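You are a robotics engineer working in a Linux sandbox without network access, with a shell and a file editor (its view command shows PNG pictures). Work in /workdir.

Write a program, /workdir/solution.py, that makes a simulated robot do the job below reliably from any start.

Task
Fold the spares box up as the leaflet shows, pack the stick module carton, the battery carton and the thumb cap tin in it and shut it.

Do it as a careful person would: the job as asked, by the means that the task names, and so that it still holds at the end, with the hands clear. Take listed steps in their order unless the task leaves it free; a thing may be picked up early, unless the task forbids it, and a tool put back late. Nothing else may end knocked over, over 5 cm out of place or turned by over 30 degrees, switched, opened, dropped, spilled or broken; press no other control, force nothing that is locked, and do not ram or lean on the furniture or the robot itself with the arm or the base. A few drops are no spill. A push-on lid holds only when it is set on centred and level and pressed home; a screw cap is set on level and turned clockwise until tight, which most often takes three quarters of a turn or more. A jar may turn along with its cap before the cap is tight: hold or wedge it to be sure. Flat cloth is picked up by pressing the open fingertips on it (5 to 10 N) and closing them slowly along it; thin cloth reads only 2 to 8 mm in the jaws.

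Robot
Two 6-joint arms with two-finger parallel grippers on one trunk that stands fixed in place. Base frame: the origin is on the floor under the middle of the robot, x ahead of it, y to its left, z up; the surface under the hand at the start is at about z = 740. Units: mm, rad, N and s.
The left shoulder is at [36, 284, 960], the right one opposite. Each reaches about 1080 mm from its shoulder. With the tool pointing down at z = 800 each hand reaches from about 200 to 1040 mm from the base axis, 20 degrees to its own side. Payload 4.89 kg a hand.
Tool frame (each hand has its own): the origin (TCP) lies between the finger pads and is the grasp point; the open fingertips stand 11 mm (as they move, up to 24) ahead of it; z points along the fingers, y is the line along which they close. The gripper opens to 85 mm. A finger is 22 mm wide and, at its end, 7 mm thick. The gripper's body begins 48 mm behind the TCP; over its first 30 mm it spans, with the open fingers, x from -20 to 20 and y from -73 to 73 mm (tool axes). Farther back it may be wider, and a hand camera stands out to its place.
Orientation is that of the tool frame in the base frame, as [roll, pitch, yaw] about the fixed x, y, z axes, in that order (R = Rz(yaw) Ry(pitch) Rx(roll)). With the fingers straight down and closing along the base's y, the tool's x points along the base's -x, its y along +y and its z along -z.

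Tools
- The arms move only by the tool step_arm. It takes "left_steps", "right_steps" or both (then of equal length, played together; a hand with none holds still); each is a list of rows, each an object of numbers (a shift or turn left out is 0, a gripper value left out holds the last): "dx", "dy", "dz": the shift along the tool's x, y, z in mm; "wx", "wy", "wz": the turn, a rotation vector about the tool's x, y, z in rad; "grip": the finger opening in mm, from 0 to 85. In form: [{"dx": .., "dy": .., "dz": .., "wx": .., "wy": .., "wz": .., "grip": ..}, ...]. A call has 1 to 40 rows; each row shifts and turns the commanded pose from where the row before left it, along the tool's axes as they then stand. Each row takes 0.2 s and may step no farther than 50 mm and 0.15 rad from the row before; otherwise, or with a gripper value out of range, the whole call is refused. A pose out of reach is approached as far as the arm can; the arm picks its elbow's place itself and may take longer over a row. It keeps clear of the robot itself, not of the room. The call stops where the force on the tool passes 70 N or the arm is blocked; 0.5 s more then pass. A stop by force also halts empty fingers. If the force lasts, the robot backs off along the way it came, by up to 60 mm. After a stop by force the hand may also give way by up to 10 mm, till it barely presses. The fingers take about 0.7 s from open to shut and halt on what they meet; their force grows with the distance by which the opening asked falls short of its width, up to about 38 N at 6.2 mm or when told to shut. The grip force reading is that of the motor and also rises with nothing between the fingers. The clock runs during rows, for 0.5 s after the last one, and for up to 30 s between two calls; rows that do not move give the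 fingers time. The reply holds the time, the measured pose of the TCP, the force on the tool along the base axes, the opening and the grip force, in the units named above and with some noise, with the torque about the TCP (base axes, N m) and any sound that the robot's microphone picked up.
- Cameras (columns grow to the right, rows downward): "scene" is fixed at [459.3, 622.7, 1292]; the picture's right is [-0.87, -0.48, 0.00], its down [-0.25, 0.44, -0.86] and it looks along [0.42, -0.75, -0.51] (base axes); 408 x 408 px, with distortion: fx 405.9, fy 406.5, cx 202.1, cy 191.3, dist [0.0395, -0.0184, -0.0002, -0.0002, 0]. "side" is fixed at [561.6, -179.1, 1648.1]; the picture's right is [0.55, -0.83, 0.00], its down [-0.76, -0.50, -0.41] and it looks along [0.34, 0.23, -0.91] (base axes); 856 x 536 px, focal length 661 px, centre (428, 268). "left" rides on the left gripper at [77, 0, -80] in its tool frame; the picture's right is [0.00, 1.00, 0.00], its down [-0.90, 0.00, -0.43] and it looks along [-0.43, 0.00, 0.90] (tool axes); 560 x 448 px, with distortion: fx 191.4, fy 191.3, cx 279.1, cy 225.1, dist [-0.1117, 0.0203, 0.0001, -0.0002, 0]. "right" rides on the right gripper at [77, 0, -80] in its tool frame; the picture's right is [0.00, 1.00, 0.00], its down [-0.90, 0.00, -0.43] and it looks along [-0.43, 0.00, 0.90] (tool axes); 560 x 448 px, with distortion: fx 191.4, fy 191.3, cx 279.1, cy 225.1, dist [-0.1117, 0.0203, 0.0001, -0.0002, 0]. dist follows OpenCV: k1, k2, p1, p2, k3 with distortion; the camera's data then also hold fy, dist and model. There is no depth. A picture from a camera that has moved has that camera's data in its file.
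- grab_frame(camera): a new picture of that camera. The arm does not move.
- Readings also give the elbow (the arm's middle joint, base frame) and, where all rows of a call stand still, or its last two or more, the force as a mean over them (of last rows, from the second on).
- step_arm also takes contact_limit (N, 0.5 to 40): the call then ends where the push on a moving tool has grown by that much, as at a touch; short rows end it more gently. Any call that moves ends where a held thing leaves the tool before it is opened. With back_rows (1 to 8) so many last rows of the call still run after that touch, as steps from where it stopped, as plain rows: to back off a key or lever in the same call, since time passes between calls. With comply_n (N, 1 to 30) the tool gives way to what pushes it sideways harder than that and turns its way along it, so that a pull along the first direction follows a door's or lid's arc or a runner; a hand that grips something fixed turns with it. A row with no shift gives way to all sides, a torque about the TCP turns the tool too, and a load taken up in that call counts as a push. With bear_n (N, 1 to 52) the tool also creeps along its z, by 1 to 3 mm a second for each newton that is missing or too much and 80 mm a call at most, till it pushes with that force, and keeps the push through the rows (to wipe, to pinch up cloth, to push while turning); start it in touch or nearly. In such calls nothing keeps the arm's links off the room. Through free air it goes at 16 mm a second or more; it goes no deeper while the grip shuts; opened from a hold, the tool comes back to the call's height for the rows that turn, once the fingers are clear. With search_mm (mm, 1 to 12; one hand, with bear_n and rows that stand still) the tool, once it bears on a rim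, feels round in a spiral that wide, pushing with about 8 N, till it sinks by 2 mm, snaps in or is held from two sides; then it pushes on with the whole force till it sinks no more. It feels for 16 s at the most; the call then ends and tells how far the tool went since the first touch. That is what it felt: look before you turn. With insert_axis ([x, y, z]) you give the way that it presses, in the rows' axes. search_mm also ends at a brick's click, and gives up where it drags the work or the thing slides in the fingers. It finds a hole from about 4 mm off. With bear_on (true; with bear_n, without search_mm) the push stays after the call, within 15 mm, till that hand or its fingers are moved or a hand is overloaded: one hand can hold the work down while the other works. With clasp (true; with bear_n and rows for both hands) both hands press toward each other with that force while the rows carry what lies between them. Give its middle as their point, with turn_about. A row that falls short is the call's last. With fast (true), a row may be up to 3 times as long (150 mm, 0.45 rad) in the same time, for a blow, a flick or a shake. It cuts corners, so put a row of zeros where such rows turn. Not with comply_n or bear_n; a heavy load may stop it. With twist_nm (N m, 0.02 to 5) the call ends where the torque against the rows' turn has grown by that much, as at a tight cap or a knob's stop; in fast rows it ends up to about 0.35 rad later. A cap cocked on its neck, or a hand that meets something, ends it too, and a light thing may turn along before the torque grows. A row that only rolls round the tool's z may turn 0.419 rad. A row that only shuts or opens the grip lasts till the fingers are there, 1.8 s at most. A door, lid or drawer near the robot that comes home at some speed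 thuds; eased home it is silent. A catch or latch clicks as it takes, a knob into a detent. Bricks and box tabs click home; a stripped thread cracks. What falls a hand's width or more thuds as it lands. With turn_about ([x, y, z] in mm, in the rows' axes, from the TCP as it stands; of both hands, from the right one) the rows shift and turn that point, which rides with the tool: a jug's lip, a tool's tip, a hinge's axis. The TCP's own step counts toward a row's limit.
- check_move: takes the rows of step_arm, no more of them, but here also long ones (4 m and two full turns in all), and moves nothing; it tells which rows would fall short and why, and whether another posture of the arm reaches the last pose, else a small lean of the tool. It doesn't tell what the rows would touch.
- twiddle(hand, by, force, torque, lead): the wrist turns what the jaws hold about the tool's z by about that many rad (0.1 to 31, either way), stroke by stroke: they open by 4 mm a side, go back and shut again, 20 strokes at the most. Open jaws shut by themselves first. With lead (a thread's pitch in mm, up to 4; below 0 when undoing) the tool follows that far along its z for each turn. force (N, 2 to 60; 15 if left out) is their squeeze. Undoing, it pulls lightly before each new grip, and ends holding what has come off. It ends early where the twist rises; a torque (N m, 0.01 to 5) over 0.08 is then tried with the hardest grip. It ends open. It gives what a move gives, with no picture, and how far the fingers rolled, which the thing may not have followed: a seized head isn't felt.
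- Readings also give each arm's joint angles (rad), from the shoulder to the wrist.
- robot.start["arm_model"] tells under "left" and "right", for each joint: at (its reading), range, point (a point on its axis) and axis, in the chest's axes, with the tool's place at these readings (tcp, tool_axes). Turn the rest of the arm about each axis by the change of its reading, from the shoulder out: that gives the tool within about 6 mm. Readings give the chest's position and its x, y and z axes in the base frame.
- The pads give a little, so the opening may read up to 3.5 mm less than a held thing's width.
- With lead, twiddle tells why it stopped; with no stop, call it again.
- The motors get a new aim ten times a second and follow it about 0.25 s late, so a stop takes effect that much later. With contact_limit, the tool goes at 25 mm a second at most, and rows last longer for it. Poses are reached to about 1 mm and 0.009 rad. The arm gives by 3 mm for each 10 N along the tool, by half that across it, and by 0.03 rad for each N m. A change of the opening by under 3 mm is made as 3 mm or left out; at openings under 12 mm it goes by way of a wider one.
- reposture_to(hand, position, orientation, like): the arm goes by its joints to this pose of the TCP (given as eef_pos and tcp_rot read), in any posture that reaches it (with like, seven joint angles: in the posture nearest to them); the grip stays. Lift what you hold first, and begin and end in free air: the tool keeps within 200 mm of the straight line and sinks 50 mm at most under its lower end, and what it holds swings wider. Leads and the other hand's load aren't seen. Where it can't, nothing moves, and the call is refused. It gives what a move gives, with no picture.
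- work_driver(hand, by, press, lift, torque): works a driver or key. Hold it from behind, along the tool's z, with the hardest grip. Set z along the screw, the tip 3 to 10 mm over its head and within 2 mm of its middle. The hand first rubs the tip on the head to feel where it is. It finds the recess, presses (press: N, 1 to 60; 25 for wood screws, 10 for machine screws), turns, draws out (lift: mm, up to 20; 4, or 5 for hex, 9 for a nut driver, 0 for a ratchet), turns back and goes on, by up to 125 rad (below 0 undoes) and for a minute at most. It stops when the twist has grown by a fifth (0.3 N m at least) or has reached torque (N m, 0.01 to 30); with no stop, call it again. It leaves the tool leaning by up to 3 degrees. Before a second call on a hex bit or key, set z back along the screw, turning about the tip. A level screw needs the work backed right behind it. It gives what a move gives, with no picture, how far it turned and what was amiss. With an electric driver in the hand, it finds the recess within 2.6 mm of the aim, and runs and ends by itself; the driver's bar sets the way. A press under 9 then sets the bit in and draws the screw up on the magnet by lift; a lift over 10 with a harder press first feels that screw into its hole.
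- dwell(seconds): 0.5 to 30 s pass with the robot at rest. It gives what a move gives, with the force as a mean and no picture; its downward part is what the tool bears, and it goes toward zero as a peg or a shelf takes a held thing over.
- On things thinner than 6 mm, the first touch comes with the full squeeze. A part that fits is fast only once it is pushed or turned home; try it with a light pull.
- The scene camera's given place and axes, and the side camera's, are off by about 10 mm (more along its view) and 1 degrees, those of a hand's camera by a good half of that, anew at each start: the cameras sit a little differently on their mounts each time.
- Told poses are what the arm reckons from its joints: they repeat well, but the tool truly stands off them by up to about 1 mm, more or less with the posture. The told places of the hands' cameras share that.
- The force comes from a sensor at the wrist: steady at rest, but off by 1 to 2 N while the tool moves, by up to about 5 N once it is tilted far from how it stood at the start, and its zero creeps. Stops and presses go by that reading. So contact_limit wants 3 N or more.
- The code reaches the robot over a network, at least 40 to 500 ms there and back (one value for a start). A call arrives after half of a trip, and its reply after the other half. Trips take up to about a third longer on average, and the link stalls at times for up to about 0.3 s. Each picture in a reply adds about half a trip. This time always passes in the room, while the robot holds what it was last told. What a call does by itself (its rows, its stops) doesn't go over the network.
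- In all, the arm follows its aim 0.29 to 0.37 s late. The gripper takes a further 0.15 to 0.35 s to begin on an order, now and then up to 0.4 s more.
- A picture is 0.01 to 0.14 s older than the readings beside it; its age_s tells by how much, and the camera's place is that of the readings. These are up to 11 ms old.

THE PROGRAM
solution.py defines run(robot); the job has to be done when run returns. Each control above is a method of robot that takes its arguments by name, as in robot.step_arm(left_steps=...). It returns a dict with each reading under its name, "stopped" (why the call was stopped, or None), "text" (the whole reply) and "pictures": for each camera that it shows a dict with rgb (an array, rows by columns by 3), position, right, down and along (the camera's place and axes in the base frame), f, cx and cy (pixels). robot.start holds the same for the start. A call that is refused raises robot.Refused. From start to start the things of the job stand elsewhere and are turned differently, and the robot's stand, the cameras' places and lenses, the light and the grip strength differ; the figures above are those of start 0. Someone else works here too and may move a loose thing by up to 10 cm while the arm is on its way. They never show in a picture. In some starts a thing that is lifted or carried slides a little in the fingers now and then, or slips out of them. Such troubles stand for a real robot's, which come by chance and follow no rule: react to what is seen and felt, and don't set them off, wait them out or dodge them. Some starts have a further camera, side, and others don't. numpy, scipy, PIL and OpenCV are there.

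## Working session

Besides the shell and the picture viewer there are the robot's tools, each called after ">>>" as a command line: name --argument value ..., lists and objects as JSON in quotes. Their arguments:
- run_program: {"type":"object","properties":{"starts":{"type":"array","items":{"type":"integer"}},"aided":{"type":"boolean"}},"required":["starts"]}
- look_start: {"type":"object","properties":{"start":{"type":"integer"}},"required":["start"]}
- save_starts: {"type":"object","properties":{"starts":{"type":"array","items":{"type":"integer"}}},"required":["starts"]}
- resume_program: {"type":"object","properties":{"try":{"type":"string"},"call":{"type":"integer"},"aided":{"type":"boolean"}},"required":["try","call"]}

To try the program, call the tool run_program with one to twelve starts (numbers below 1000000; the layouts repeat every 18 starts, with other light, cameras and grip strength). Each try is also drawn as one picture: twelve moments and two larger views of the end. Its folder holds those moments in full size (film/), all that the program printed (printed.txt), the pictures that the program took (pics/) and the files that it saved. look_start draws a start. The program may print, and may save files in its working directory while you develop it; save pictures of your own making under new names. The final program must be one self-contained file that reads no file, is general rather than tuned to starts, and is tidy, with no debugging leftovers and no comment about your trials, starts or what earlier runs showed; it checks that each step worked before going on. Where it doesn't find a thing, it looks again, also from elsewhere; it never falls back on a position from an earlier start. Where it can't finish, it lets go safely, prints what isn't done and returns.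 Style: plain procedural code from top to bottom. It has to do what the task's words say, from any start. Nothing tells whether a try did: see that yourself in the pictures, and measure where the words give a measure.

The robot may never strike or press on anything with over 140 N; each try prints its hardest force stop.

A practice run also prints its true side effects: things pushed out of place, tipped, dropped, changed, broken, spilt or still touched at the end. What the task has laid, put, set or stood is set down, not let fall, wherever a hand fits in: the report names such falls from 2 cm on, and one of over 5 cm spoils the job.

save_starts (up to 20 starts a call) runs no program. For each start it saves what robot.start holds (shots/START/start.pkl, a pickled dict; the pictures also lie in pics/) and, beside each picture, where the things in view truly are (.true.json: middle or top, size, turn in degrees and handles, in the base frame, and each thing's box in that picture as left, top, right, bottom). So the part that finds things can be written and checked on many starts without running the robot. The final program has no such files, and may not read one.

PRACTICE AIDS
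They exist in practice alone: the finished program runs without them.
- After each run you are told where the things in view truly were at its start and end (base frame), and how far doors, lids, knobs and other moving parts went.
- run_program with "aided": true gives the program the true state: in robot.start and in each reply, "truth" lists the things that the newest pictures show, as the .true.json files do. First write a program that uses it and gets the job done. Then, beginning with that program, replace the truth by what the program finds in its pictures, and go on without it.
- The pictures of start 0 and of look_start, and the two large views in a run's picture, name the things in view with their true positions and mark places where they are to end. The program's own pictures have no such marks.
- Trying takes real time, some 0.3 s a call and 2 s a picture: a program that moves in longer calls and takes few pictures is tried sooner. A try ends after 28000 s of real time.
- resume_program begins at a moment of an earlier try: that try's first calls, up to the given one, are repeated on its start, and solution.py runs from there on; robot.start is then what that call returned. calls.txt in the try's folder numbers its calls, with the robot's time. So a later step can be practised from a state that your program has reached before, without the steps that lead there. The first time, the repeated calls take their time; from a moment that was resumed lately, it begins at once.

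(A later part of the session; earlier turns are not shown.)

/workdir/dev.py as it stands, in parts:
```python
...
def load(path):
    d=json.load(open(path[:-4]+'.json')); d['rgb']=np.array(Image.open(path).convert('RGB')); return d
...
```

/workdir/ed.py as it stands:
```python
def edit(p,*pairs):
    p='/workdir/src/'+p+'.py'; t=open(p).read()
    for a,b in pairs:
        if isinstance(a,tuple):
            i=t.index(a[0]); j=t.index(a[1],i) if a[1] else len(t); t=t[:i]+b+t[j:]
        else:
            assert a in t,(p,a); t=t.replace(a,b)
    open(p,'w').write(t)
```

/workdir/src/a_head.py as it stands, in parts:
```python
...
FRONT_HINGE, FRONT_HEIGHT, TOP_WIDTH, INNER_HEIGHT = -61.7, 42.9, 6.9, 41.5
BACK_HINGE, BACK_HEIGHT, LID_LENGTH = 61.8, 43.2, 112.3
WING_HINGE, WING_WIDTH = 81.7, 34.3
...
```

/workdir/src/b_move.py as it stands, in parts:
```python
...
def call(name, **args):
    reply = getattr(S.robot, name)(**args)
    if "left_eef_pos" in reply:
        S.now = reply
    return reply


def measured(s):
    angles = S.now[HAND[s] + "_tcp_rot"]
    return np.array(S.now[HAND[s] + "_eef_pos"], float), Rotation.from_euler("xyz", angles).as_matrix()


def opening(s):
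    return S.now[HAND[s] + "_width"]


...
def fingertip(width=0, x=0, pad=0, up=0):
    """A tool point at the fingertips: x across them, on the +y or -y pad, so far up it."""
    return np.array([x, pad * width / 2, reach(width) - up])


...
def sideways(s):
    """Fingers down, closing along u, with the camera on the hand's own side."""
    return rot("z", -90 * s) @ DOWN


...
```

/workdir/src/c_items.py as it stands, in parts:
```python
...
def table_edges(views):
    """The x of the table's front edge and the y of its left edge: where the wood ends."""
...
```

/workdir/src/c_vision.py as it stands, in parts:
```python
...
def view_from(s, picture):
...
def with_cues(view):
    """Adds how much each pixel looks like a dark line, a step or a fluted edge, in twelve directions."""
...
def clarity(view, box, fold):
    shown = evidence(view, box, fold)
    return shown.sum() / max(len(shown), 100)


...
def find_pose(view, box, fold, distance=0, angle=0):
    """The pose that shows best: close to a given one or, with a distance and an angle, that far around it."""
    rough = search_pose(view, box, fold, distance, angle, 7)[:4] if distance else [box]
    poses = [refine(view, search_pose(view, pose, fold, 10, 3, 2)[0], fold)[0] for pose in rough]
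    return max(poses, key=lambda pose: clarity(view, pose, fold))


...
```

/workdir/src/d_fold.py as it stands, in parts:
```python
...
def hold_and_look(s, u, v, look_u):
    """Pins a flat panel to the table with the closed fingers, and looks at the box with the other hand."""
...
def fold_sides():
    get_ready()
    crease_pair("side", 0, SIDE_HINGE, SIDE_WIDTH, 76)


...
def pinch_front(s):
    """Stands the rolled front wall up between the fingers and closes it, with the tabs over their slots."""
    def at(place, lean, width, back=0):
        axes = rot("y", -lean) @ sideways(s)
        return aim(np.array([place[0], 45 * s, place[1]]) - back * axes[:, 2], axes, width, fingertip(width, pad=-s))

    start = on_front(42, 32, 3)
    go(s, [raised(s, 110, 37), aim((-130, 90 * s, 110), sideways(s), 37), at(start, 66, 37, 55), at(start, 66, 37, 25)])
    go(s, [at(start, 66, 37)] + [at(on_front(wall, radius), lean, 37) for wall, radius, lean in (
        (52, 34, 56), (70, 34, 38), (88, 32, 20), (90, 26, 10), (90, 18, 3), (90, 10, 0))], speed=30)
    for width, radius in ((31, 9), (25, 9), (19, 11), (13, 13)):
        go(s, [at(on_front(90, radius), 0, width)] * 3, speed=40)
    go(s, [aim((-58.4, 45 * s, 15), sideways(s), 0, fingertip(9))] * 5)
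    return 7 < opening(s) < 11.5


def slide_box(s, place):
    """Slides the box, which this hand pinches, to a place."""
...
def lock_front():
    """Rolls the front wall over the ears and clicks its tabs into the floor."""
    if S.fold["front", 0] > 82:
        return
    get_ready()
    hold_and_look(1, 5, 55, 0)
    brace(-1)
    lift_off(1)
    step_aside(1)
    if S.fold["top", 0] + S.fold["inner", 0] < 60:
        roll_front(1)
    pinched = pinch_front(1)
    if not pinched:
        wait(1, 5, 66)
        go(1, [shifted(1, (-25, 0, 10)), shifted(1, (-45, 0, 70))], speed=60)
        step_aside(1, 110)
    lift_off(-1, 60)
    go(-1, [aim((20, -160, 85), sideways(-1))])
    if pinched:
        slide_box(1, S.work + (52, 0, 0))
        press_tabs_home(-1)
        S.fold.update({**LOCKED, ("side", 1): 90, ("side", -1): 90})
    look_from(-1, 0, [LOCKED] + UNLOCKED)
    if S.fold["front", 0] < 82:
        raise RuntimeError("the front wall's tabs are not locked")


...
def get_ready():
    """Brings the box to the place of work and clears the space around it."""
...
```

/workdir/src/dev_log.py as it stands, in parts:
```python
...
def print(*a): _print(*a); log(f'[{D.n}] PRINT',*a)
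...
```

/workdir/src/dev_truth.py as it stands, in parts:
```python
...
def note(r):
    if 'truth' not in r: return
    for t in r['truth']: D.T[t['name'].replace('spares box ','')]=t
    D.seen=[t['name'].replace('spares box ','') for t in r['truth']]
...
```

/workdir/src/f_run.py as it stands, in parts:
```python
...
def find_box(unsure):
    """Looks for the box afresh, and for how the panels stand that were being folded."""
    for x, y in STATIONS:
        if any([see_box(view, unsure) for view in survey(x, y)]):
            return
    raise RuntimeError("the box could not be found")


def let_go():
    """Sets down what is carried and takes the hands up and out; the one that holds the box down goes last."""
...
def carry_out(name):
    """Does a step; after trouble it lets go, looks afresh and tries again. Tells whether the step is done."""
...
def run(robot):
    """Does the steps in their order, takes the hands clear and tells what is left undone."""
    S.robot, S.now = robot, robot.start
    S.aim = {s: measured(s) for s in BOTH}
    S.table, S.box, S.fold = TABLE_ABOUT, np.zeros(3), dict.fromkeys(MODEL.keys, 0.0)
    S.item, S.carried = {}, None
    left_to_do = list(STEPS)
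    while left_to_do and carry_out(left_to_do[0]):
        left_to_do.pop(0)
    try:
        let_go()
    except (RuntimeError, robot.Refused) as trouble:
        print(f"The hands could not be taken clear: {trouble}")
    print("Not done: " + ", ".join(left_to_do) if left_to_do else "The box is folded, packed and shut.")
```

>>> resume_program --try "079_start1029" --call 203 --aided true

```text
start 1029: the program ran to its end; ended at 491 s after 2 calls; force stops 0; side effects: packing bench is still touched; spares box is still touched; spares box front is still touched; spares box inner is still touched; spares box right side is still touched; picture: runs/081_start1029/film.png
truly, at the start (base frame, mm): spares box middle [789.0, 7.0, 741.0], turned -98.0 degrees; stick module carton middle [833.0, 188.0, 750.0], turned -65.0 degrees; spares box inside top [791.0, 7.0, 743.0], turned -98.0 degrees; battery carton middle [960.0, 176.0, 749.0], turned -92.0 degrees; thumb cap tin middle [866.0, -169.0, 750.0], turned -83.0 degrees; spares box right front ear middle [691.0, -89.0, 741.0], turned to -0.0 degrees (shut 90.0, open 0.0); spares box right side middle [775.0, -100.0, 741.0], turned to 0.0 degrees (shut 90.0, open 0.0); spares box left front ear middle [719.0, 125.0, 741.0], turned to -0.0 degrees (shut 90.0, open 0.0); spares box right back ear middle [857.0, -111.0, 741.0], turned to 0.0 degrees (shut 90.0, open 0.0); spares box inner wall middle [658.0, 25.0, 741.0], turned to 0.0 degrees (shut 90.0, open 0.0); spares box front wall middle [707.0, 18.0, 741.0], turned to -0.0 degrees (shut 90.0, open 0.0); spares box wall top middle [682.0, 21.0, 741.0], turned to -0.0 degrees (shut 90.0, open 0.0); spares box left side middle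 [804.0, 114.0, 741.0], turned to 0.0 degrees (shut 90.0, open 0.0); blue lead middle [808.0, 414.0, 742.0]; spares box back wall middle [872.0, -4.0, 741.0], turned to -0.0 degrees (shut 90.0, open 0.0); spares box right lid wing middle [939.0, -111.0, 741.0], turned to 0.0 degrees (shut 90.0, open 0.0)
truly, at the end (base frame, mm): spares box middle [635.0, 20.0, 741.0], turned -90.0 degrees; stick module carton middle [746.0, 230.0, 750.0], turned -62.0 degrees; spares box inside top [637.0, 20.0, 743.0], turned -90.0 degrees; battery carton middle [841.0, 208.0, 749.0], turned -92.0 degrees; thumb cap tin middle [866.0, -169.0, 750.0], turned -83.0 degrees; spares box left front ear middle [577.0, 80.0, 763.0], turned to 89.6 degrees (shut 90.0, open 0.0); spares box right side middle [635.0, -66.0, 763.0], turned to 91.8 degrees (shut 90.0, open 0.0); spares box wall top middle [577.0, 20.0, 786.0], turned to 70.0 degrees (shut 90.0, open 0.0); spares box right back ear middle [694.0, -42.0, 762.0], turned to 87.2 degrees (shut 90.0, open 0.0); spares box inner wall middle [581.0, 20.0, 766.0], turned to 107.3 degrees (shut 90.0, open 0.0); spares box front wall middle [573.0, 20.0, 763.0], turned to 89.7 degrees (shut 90.0, open 0.0); spares box left side middle [635.0, 107.0, 763.0], turned to 88.9 degrees (shut 90.0, open 0.0); spares box right front ear middle [576.0, -38.0, 762.0], turned to 89.6 degrees (shut 90.0, open 0.0); spares box back wall middle [718.0, 20.0, 742.0], turned to 0.2 degrees (shut 90.0, open 0.0); spares box left back ear middle [694.0, 82.0, 763.0], turned to 89.0 degrees (shut 90.0, open 0.0); spares box lid middle [796.0, 19.0, 742.0], turned to -0.1 degrees (shut 90.0, open 0.0)
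truly, parts that move: spares box right front ear turns from 90 (shut) to 0 (open) degrees: -0 at the start, -27.5 to 153.2 on the way, 89.6 at the end; spares box right side turns from 90 (shut) to 0 (open) degrees: 0 at the start, -0.1 to 145.9 on the way, 91.8 at the end; spares box left front ear turns from 90 (shut) to 0 (open) degrees: -0 at the start, -27.1 to 153.4 on the way, 89.6 at the end; spares box right back ear turns from 90 (shut) to 0 (open) degrees: 0 at the start, -27.4 to 150.4 on the way, 87.2 at the end; spares box inner wall turns from 90 (shut) to 0 (open) degrees: 0 at the start, 0 to 107.3 on the way, 107.3 at the end; spares box front wall turns from 90 (shut) to 0 (open) degrees: -0 at the start, -1.8 to 91.3 on the way, 89.7 at the end; spares box wall top turns from 90 (shut) to 0 (open) degrees: -0 at the start, -0 to 97.9 on the way, 70 at the end; spares box left side turns from 90 (shut) to 0 (open) degrees: 0 at the start, -0.1 to 145.8 on the way, 88.9 at the end
t: 490.5
left_eef_pos: [577.2, 67.6, 777.9]
left_tcp_rot: [3.138, 0.0, 1.555]
left_ft_force: [5.0, -0.9, -5.1]
left_mean force: [4.51, 0.52, -2.97]
left_wrist_torque: [-0.16, -0.31, 0.18]
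left_width: 12.2
left_finger_force: 15.2
left_joint angles: [0.382, 0.616, 0.0, 1.78, 2.398, 1.571, -1.204]
left_elbow: [285.1, 321.9, 1307.0]
right_eef_pos: [649.4, -26.7, 752.6]
right_tcp_rot: [-3.14, 0.323, -0.014]
right_ft_force: [-7.9, -3.1, 53.8]
right_mean force: [-8.09, -2.94, 53.63]
right_still pressing with: 50
right_wrist_torque: [-0.2, -0.45, 0.3]
right_width: 86.7
right_finger_force: 17.8
right_joint angles: [0.356, 0.909, 0.0, 1.225, 1.833, 1.452, -2.789]
right_elbow: [371.9, -296.2, 1221.0]
left joints allow a turn about the tool's z of: [1.745, -4.189]
chest position: [-1.1, -0.0, 960.2]
chest axes: [[1.0, 0.0, 0.0012], [0.0, 1.0, 0.0], [-0.0012, 0.0, 1.0]]
right spares box wall top 70.1
right spares box inner wall 106.4
right spares box front wall 89.6
left spares box wall top 70.0
left spares box inner wall 107.1
left spares box front wall 89.7
```

```bash
cd /workdir && cat > solution.py <<'E'
def run(robot):
    def show(tag,r):
        g=robot.grab_frame(camera='left')
        print(tag,r['t'],r['left_width'],r['left_finger_force'],r['left_ft_force'],r['left_eef_pos'],r['stopped'],[t['now'] for k in ('front wall','wall top','inner wall') for t in g['truth'] if k in t['name']])
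    for i in range(2): show('dwell',robot.dwell(seconds=0.5))
    show('shut',robot.step_arm(left_steps=[{'grip':0}]))
    show('shut',robot.step_arm(left_steps=[{'grip':0}]*4))
    show('open',robot.step_arm(left_steps=[{'grip':18}]*3))
    show('shut',robot.step_arm(left_steps=[{'grip':0}]*5))
E
```

```text
(no output)
```

>>> resume_program --try "079_start1029" --call 203 --aided true

```text
start 1029: the program ran to its end; ended at 502 s after 12 calls; force stops 0; side effects: packing bench is still touched; spares box is still touched; spares box front is still touched; spares box inner is still touched; spares box right side is still touched; picture: runs/082_start1029/film.png
truly, at the start (base frame, mm): spares box middle [789.0, 7.0, 741.0], turned -98.0 degrees; stick module carton middle [833.0, 188.0, 750.0], turned -65.0 degrees; spares box inside top [791.0, 7.0, 743.0], turned -98.0 degrees; battery carton middle [960.0, 176.0, 749.0], turned -92.0 degrees; thumb cap tin middle [866.0, -169.0, 750.0], turned -83.0 degrees; spares box right front ear middle [691.0, -89.0, 741.0], turned to -0.0 degrees (shut 90.0, open 0.0); spares box right side middle [775.0, -100.0, 741.0], turned to 0.0 degrees (shut 90.0, open 0.0); spares box left front ear middle [719.0, 125.0, 741.0], turned to -0.0 degrees (shut 90.0, open 0.0); spares box right back ear middle [857.0, -111.0, 741.0], turned to 0.0 degrees (shut 90.0, open 0.0); spares box inner wall middle [658.0, 25.0, 741.0], turned to 0.0 degrees (shut 90.0, open 0.0); spares box front wall middle [707.0, 18.0, 741.0], turned to -0.0 degrees (shut 90.0, open 0.0); spares box wall top middle [682.0, 21.0, 741.0], turned to -0.0 degrees (shut 90.0, open 0.0); spares box left side middle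 [804.0, 114.0, 741.0], turned to 0.0 degrees (shut 90.0, open 0.0); blue lead middle [808.0, 414.0, 742.0]; spares box back wall middle [872.0, -4.0, 741.0], turned to -0.0 degrees (shut 90.0, open 0.0); spares box right lid wing middle [939.0, -111.0, 741.0], turned to 0.0 degrees (shut 90.0, open 0.0)
truly, at the end (base frame, mm): spares box middle [635.0, 20.0, 741.0], turned -91.0 degrees; stick module carton middle [746.0, 230.0, 750.0], turned -62.0 degrees; spares box inside top [637.0, 20.0, 743.0], turned -91.0 degrees; battery carton middle [841.0, 208.0, 749.0], turned -92.0 degrees; thumb cap tin middle [866.0, -169.0, 750.0], turned -83.0 degrees; spares box left front ear middle [578.0, 81.0, 764.0], turned to 89.6 degrees (shut 90.0, open 0.0); spares box right side middle [635.0, -66.0, 763.0], turned to 91.8 degrees (shut 90.0, open 0.0); spares box wall top middle [577.0, 21.0, 785.0], turned to 76.6 degrees (shut 90.0, open 0.0); spares box right back ear middle [694.0, -42.0, 762.0], turned to 87.2 degrees (shut 90.0, open 0.0); spares box inner wall middle [580.0, 21.0, 765.0], turned to 103.8 degrees (shut 90.0, open 0.0); spares box front wall middle [574.0, 21.0, 763.0], turned to 89.7 degrees (shut 90.0, open 0.0); spares box left side middle [636.0, 107.0, 763.0], turned to 88.5 degrees (shut 90.0, open 0.0); spares box right front ear middle [577.0, -38.0, 762.0], turned to 89.6 degrees (shut 90.0, open 0.0); spares box back wall middle [719.0, 20.0, 742.0], turned to 0.2 degrees (shut 90.0, open 0.0); spares box left back ear middle [695.0, 82.0, 763.0], turned to 89.0 degrees (shut 90.0, open 0.0); spares box lid middle [797.0, 19.0, 742.0], turned to -0.2 degrees (shut 90.0, open 0.0)
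truly, parts that move: spares box right front ear turns from 90 (shut) to 0 (open) degrees: -0 at the start, -0 to 89.6 on the way, 89.6 at the end; spares box right side turns from 90 (shut) to 0 (open) degrees: 0 at the start, 0 to 91.8 on the way, 91.8 at the end; spares box left front ear turns from 90 (shut) to 0 (open) degrees: -0 at the start, -0 to 89.6 on the way, 89.6 at the end; spares box right back ear turns from 90 (shut) to 0 (open) degrees: 0 at the start, 0 to 87.2 on the way, 87.2 at the end; spares box inner wall turns from 90 (shut) to 0 (open) degrees: 0 at the start, 0 to 108.8 on the way, 103.8 at the end; spares box front wall turns from 90 (shut) to 0 (open) degrees: -0 at the start, -0 to 89.9 on the way, 89.7 at the end; spares box wall top turns from 90 (shut) to 0 (open) degrees: -0 at the start, -0 to 76.6 on the way, 76.6 at the end; spares box left side turns from 90 (shut) to 0 (open) degrees: 0 at the start, 0 to 88.9 on the way, 88.5 at the end
dwell 491.7 10.9 12.7 [1.1, 0.0, -1.9] [576.7, 67.6, 777.9] None [89.8, 69.7, 108.5]
dwell 493.2 9.6 18.2 [-1.1, -0.9, -2.7] [576.8, 67.6, 777.8] None [89.9, 71.3, 108.8]
shut 494.6 9.6 18.3 [-0.7, -0.1, -2.4] [576.9, 67.7, 777.8] None [89.9, 71.3, 108.8]
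shut 496.5 9.6 17.9 [-0.3, 0.3, -2.3] [577.0, 67.8, 777.8] None [89.9, 71.3, 108.8]
open 498.7 18.2 0.0 [0.7, 0.2, 0.5] [577.0, 67.3, 778.2] None [89.5, 75.8, 102.9]
shut 501.2 9.6 20.9 [0.1, 0.3, 0.0] [577.1, 68.0, 779.2] None [89.7, 76.6, 103.8]
```

```bash
cd /workdir && for f in runs/0[5-7]*/log.txt; do p=$(grep -c "press_tabs_home" $f); h=$(grep "heard" $f | sed 's/.*heard: //' | tr '\n' '|'); [ "$p" != 0 -o -n "$h" ] && echo "$p $h"; done | sort | uniq -c; grep -B2 -A2 "heard" runs/078_start303/log.txt | cut -c1-160; grep -n "opening(" src/[a-f]_*.py
```

```text
      1 0 click, click|
      1 0 thud|
     52 1 click, click|
      1 2 click, click|
[229] pinch_front[1]->True t=581 box=[637.2,22.4,1.3]/0 Ls=88 Rs=92 Lfe=90 Rfe=90 Lbe=88 Rbe=88 fw=90 wt=67 iw=113 |l [-57,45,38] F[4,-1,-1] w9.1 |r [18,-47,13]
   [230] > stopped in row 3 (right hand): the held thing left the tool; the commanded pose is now the measured one
   [236] > heard: click, click
[242] press_tabs_home[-1] t=613 box=[684.8,22.6,0.2]/0 Ls=90 Rs=92 Lfe=90 Rfe=90 Lbe=88 Rbe=88 fw=89 wt=93 iw=86 |l [-58,160,109] F[-1,-1,0] w29.7 |r [-64,-160,
[244] see-1 ok=True c=0.43 0.5s box=[684.0,22.3,0.4] fw=91 wt=92 iw=86
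src/b_move.py:15:def opening(s):
src/d_fold.py:257:    return 7 < opening(s) < 11.5
src/d_fold.py:322:    if opening(s) < 0.8:
src/d_fold.py:381:    if outcome == "lost" or opening(s) < 0.8:
src/e_pack.py:105:            if -5 < opening(s) - grasp.span < 3:
src/e_pack.py:117:    return opening(grasp.hand) > grasp.span - 5
src/f_run.py:68:        if opening(s) > 0.8 and S.aim[s][0][2] < S.table + 170:
src/f_run.py:69:            wait(s, 4, min(opening(s) + 14, 85))
```

```bash
cd /workdir && cat runs/079_start1029/pics/007_left.json | head -c 700; echo; python - <<'E'
exec(open('/workdir/ed.py').read())
edit('a_head',("BACK_HINGE, BACK_HEIGHT, LID_LENGTH = 61.8, 43.2, 112.3","BACK_HINGE, BACK_HEIGHT = 61.8, 43.2"))
edit('b_move',('''        S.now = reply
    return reply''','''        S.now = reply
    S.clicks += sum(sounds.count("click") for sounds in re.findall("heard:.*", reply["text"]))
    return reply'''))
edit('d_fold',('''    go(s, [aim((-58.4, 45 * s, 15), sideways(s), 0, fingertip(9))] * 5)
''','''    go(s, [aim((-58.4, 45 * s, 15), sideways(s), 0, fingertip(9))] * 5)
    for _ in range(4):
        if opening(s) > 10:  # the creases give way slowly
            call("dwell", seconds=2)
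'''),
('''    if S.fold["front", 0] > 82:
        return
    get_ready()
    hold_and_look(1, 5, 55, 0)''','''    get_ready()
    hold_and_look(1, 5, 55, 0)'''),
('''    if S.fold["front", 0] < 82:
        raise RuntimeError("the front wall's tabs are not locked")''','''    if not pinched or S.clicks < 2 or S.fold["front", 0] < 82:
        raise RuntimeError("the front wall's tabs have not clicked home")'''))
edit('f_run',("    S.item, S.carried = {}, None","    S.item, S.carried, S.clicks = {}, None, 0"))
E
grep -n "LID_LENGTH" src/*.py
cat > src/dev_r.py <<'E'

import json
from PIL import Image
def old_view(d,n):
    j=json.load(open(f'{d}/pics/{n}.json')); j['rgb']=np.array(Image.open(f'{d}/pics/{n}.png').convert('RGB'))
    return with_cues(view_from(1 if 'left' in n else -1,j))
def rebuild(d,over,names):
    S.table,S.fold,S.mount=740.0,dict.fromkeys(MODEL.keys,0.0),{s:np.zeros(6) for s in BOTH}
    overview=[old_view(d,n) for n in over]
    poses=[(find_pose(v,np.array([770.0,30,0]),S.fold,210,49),v) for v in overview]
    S.box=max(poses,key=lambda p:clarity(p[1],p[0],S.fold))[0]
    _calibrate([old_view(d,n) for n in names],S.box)
    S.front,S.left=table_edges(overview); S.work=np.array([S.front+37,np.clip(S.left-270,-20,120),0.0])
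    S.item,S.carried,S.clicks={},None,0
def restore(robot,path):
    vars(S).update(pickle.load(open(path,'rb'))); S.robot=robot; S.now=robot.start; note(robot.start); D.n=0
    S.aim={s:measured(s) for s in BOTH}; S.fold.setdefault(FLOOR,0.0)
def run(robot):
    restore(robot,'/workdir/S1029.pkl')
    S.box=np.array([634,23,-1.0]); S.fold.update({(n,s):90.0 for n in('side','front ear','back ear') for s in BOTH}); S.fold.update(LOCKED)
    let_go(); find_box(STEPS['lock the front wall'][1])
    for n in list(STEPS)[3:]:
        if not carry_out(n): break
    let_go()
E
./mkd dev_r && python - <<'E'
import solution as m, pickle
m.rebuild('/workdir/runs/079_start1029',['002_left','003_right'],['007_left','010_left','013_left','017_right','019_right','022_right'])
print(m.S.box,m.S.front,m.S.left,m.S.mount)
pickle.dump(dict(vars(m.S)),open('S1029.pkl','wb'))
E
```

```text
{"position": [715.5, 24.2, 994.6], "right": [-0.0, 1.0, -0.0003], "down": [0.9026, 0.0001, 0.4305], "along": [0.4305, -0.0002, -0.9026], "f": 191.4, "cx": 279.1, "cy": 225.1, "fy": 191.3, "dist": [-0.1117, 0.0203, 0.0001, -0.0002, 0], "model": "radial", "age_s": 0.045}
[788.34150509   7.76890275  -7.88940223] 598 291 {1: array([ 2.11229261,  2.30948891,  0.20954602, -0.39796719,  0.12905222,
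       -0.0145543 ]), -1: array([-0.65493978, -0.70976786, -7.21201144, -0.1110924 , -0.54496926,
        0.1636382 ])}
```

>>> resume_program --try "079_start1029" --call 211 --aided true

```text
start 1029: the program ran to its end; ended at 1095 s after 263 calls; force stops 0; side effects: none; picture: runs/083_start1029/film.png
truly, at the start (base frame, mm): spares box middle [789.0, 7.0, 741.0], turned -98.0 degrees; stick module carton middle [833.0, 188.0, 750.0], turned -65.0 degrees; spares box inside top [791.0, 7.0, 743.0], turned -98.0 degrees; battery carton middle [960.0, 176.0, 749.0], turned -92.0 degrees; thumb cap tin middle [866.0, -169.0, 750.0], turned -83.0 degrees; spares box right front ear middle [691.0, -89.0, 741.0], turned to -0.0 degrees (shut 90.0, open 0.0); spares box right side middle [775.0, -100.0, 741.0], turned to 0.0 degrees (shut 90.0, open 0.0); spares box left front ear middle [719.0, 125.0, 741.0], turned to -0.0 degrees (shut 90.0, open 0.0); spares box right back ear middle [857.0, -111.0, 741.0], turned to 0.0 degrees (shut 90.0, open 0.0); spares box inner wall middle [658.0, 25.0, 741.0], turned to 0.0 degrees (shut 90.0, open 0.0); spares box front wall middle [707.0, 18.0, 741.0], turned to -0.0 degrees (shut 90.0, open 0.0); spares box wall top middle [682.0, 21.0, 741.0], turned to -0.0 degrees (shut 90.0, open 0.0); spares box left side middle [804.0, 114.0, 741.0], turned to 0.0 degrees (shut 90.0, open 0.0); blue lead middle [808.0, 414.0, 742.0]; spares box back wall middle [872.0, -4.0, 741.0], turned to -0.0 degrees (shut 90.0, open 0.0); spares box right lid wing middle [939.0, -111.0, 741.0], turned to 0.0 degrees (shut 90.0, open 0.0)
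truly, at the end (base frame, mm): spares box middle [713.0, 11.0, 741.0], turned 0.0 degrees; stick module carton middle [663.0, 18.0, 753.0], turned -91.0 degrees; spares box inside top [713.0, 12.0, 743.0], turned 0.0 degrees; battery carton middle [711.0, 18.0, 752.0], turned -91.0 degrees; thumb cap tin middle [759.0, 16.0, 753.0], turned 8.0 degrees; spares box wall top middle [712.0, -48.0, 784.0], turned to 93.8 degrees (shut 90.0, open 0.0); spares box front wall middle [712.0, -51.0, 763.0], turned to 89.3 degrees (shut 90.0, open 0.0); spares box inner wall middle [712.0, -44.0, 763.0], turned to 85.3 degrees (shut 90.0, open 0.0); spares box lid flap middle [712.0, -40.0, 767.0], turned to 86.1 degrees (shut 90.0, open 0.0); spares box left front ear middle [653.0, -48.0, 763.0], turned to 89.5 degrees (shut 90.0, open 0.0); spares box back wall middle [713.0, 73.0, 763.0], turned to 87.1 degrees (shut 90.0, open 0.0); spares box left back ear middle [651.0, 69.0, 763.0], turned to 89.3 degrees (shut 90.0, open 0.0); spares box right back ear middle [775.0, 69.0, 763.0], turned to 89.4 degrees (shut 90.0, open 0.0); spares box lid middle [713.0, 18.0, 784.0], turned to 93.3 degrees (shut 90.0, open 0.0); spares box left lid wing middle [631.0, 16.0, 768.0], turned to 91.9 degrees (shut 90.0, open 0.0); spares box right lid wing middle [794.0, 15.0, 768.0], turned to 91.0 degrees (shut 90.0, open 0.0)
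truly, parts that move: spares box right front ear turns from 90 (shut) to 0 (open) degrees: -0 at the start, -0 to 89.6 on the way, 89.6 at the end; spares box right side turns from 90 (shut) to 0 (open) degrees: 0 at the start, 0 to 92 on the way, 90.4 at the end; spares box left front ear turns from 90 (shut) to 0 (open) degrees: -0 at the start, -0 to 89.8 on the way, 89.5 at the end; spares box right back ear turns from 90 (shut) to 0 (open) degrees: 0 at the start, 0 to 90 on the way, 89.4 at the end; spares box inner wall turns from 90 (shut) to 0 (open) degrees: 0 at the start, 0 to 109.4 on the way, 85.3 at the end; spares box front wall turns from 90 (shut) to 0 (open) degrees: -0 at the start, -0 to 90.4 on the way, 89.3 at the end; spares box wall top turns from 90 (shut) to 0 (open) degrees: -0 at the start, -0 to 94.3 on the way, 93.8 at the end; spares box left side turns from 90 (shut) to 0 (open) degrees: 0 at the start, 0 to 89.8 on the way, 89.7 at the end
```

```bash
cd /workdir && sed 's/Ls=.*fw/fw/' runs/083_start1029/log.txt | cut -c1-170 | head -50
```

```text
[6] let_go[] t=522 box=[633.8,22.6,-0.6]/0 fw=90 wt=70 iw=106 |l [-106,229,211] F[0,0,1] w80.0 |r [57,-228,210] F[0,0,0] w85.1
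[9] see1 ok=True c=0.41 0.7s box=[631.7,23.7,-1.0] fw=90 wt=90 iw=86 ERR [-2.1,1.1,-0.4] !wt 90/70 !iw 86/106
[9] see-1 ok=True c=0.44 0.7s box=[633.0,23.5,-1.0] fw=89 wt=90 iw=86 !wt 90/70 !iw 86/106
[12] see-1 ok=True c=0.46 0.3s box=[632.7,23.1,-1.0]  !wt 91/70 !iw 87/106
[16] items1 batt=[204,189,89] stic=[109,209,-62] thum=[233,-186,1]
[24] see-1 ok=True c=0.44 0.4s box=[632.9,22.2,-0.7]  !wt 89/70 !iw 86/105
[36] pinch_front[1]->True t=591 box=[634.6,21.6,-0.4]/0 fw=90 wt=71 iw=109 |l [-57,45,38] F[2,0,0] w9.3 |r [17,-47,13] F[-9,-2,53] w86.7
   [37] > stopped in row 3 (right hand): the held thing left the tool; the commanded pose is now the measured one
   [42] > heard: click, click
[49] press_tabs_home[-1] t=622 box=[686.4,20.4,-0.4]/0 fw=89 wt=94 iw=85 |l [-59,160,109] F[1,0,0] w29.4 |r [-63,-160,111] F[-1,0,0] w0.0
[51] see-1 ok=True c=0.42 0.6s box=[685.4,21.1,-0.8] fw=90 wt=92 iw=86
[51] == lock the front wall True t=626
[54] see-1 ok=True c=0.44 0.3s box=[685.1,20.9,-0.9] 
[58] grip_side[-1] t=640 box=[687.0,20.8,-0.8]/1 fw=89 wt=94 iw=85 |l [-60,174,120] F[0,0,0] w29.4 |r [-15,-86,53] F[0,0,0] w2.9
[61] free_side[-1] t=645 box=[637.0,20.8,0.0]/0 fw=89 wt=94 iw=85 |l [-7,175,120] F[0,0,0] w29.4 |r [-15,-86,110] F[0,0,0] w24.0
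[63] see-1 ok=True c=0.41 0.3s box=[635.6,21.2,-0.4] 
[67] items1 batt=[202,189,88] stic=[108,210,-63] thum=[229,-186,0]
[75] see1 ok=True c=0.46 0.3s box=[635.6,22.1,-0.4] 
[78] grip_side[1,60] t=682 box=[637.0,20.9,-0.0]/0 fw=89 wt=94 iw=85 |l [4,86,41] F[-2,-1,1] w3.2 |r [163,-52,27] F[-1,0,37] w0.0
[79] tip_tray[1,93] t=688 box=[637.2,21.2,0.0]/90 Ls=90 Rs=91 Lfe=90 Lbe=90 Rbe=90 iw=85 bw=90 |l [103,87,58] F[-1,-3,6] w3.2 |r [164,-52,27] F[-1,0,36] w0.0
[81] tip_tray[1,52] t=698 box=[637.2,21.2,-0.0]/52 fw=89 wt=94 iw=85 bw=51 lid=1 |l [57,87,72] F[3,-1,1] w2.9 |r [164,-51,27] F[-1,0,37] w0.0
[83] free_side[1] t=701 box=[637.1,21.2,-0.0]/46 fw=89 wt=94 iw=85 bw=46 |l [58,86,111] F[0,0,0] w24.0 |r [164,-51,27] F[-1,0,36] w0.0
[85] see1 ok=True c=0.36 0.4s box=[636.1,23.2,-0.6] bw=0 lid=0 tilt=46.4/46 ERR [-1.0,2.0,-0.6]
[88] == fold the back wall True t=710
[93] see1 ok=True c=0.35 0.3s box=[636.2,23.2,-0.6]  tilt=46.2/46 ERR [-0.7,1.8,-0.3]
[109] see1 ok=True c=0.36 0.4s box=[636.4,23.0,-0.7] Lw=91 tilt=46.3/46 ERR [-0.5,1.6,-0.4]
[117] see-1 ok=True c=0.40 0.4s box=[636.6,23.4,-0.6]  tilt=46.0/46 ERR [-0.3,2.0,-0.3]
[134] see-1 ok=True c=0.43 0.5s box=[636.5,22.9,-0.5] Rw=91 tilt=46.7/46 ERR [-0.6,1.6,-0.5] !Lw 86/93
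[142] see1 ok=True c=0.36 0.4s box=[636.2,23.3,-0.7]  tilt=46.5/46 ERR [-1.0,2.0,-0.7]
[158] see1 ok=True c=0.42 0.4s box=[635.0,21.8,0.1] tk=44 tilt=45.3/46 ERR [-0.9,1.5,-0.3]
[161] == fold the lid's wings and flap True t=866
[163] see1 ok=True c=0.36 0.4s box=[635.4,22.1,-0.2]  tilt=46.2/45 ERR [-1.0,1.5,-0.5]
[166] grip_side[1,45] t=878 box=[635.9,21.6,-0.1]/45 fw=89 wt=94 iw=85 bw=45 Lw=93 Rw=92 |l [50,86,77] F[0,0,1] w3.2 |r [161,-159,95] F[-1,0,0] w0.0
[167] tip_tray[1] t=883 box=[636.1,21.7,0.3]/1 fw=89 wt=94 iw=85 bw=43 Lw=93 Rw=92 tk=48 |l [-2,86,46] F[-1,-1,3] w2.9 |r [161,-159,95] F[-1,0,0] w0.0
[169] free_side[1] t=886 box=[636.1,21.7,0.3]/0 fw=89 wt=94 iw=85 bw=43 Lw=93 Rw=92 tk=48 |l [-2,86,109] F[-1,0,-1] w24.0 |r [161,-159,95] F[-1,0,-1] w0.0
[172] see-1 ok=True c=0.43 1.4s box=[635.9,23.3,-0.3] bw=43 lid=-0 tk=43 ERR [-0.1,1.6,-0.4]
[172] == set the box on its floor True t=894
[176] items1 batt=[203,186,89] stic=[108,208,-63] thum=-
[177] items-1 thum=[229,-191,0]
[181] items1 stic=[108,207,-62]
[187] see1 ok=True c=0.47 0.4s box=[635.1,22.1,-0.3] 
[192] set_down[7,50]->True t=934 box=[636.0,21.6,0.2]/0 fw=89 wt=94 iw=85 bw=43 Lw=93 Rw=92 |l [7,50,90] F[0,0,0] w62.1 |r [165,-227,240] F[1,0,-2] w0.0
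[194] items1 stic=[7,49,0]
[198] items1 batt=[204,187,88]
[204] see1 ok=True c=0.43 0.4s box=[636.2,22.8,-0.6] 
[209] set_down[7,3]->True t=968 box=[636.0,21.4,0.2]/0 fw=89 wt=94 iw=85 bw=43 Lw=93 |l [7,2,90] F[1,0,0] w67.8 |r [165,-229,240] F[1,0,-2] w0.0
[211] items1 batt=[8,0,0]
[215] items-1 thum=[231,-188,1]
[221] see-1 ok=True c=0.50 0.4s box=[635.3,23.1,-0.2]  ERR [-0.7,1.7,-0.4]
[226] set_down[7,-47]->True t=1003 box=[636.0,21.4,0.2]/0 fw=89 wt=94 iw=85 bw=43 Rw=92 |l [7,230,122] F[0,0,0] w67.8 |r [6,-47,93] F[0,0,0] w60.5
```

```bash
cd /workdir && ./mk a_head b_move c_vision c_items d_fold e_pack f_run && cp solution.py sol_v4.py && diff sol_v3.py sol_v4.py
```

```text
30c30
< BACK_HINGE, BACK_HEIGHT, LID_LENGTH = 61.8, 43.2, 112.3
---
> BACK_HINGE, BACK_HEIGHT = 61.8, 43.2
98a99
>     S.clicks += sum(sounds.count("click") for sounds in re.findall("heard:.*", reply["text"]))
966a968,970
>     for _ in range(4):
>         if opening(s) > 10:  # the creases give way slowly
>             call("dwell", seconds=2)
998,999d1001
<     if S.fold["front", 0] > 82:
<         return
1019,1020c1021,1022
<     if S.fold["front", 0] < 82:
<         raise RuntimeError("the front wall's tabs are not locked")
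---
>     if not pinched or S.clicks < 2 or S.fold["front", 0] < 82:
>         raise RuntimeError("the front wall's tabs have not clicked home")
1571c1573
<     S.item, S.carried = {}, None
---
>     S.item, S.carried, S.clicks = {}, None, 0
```

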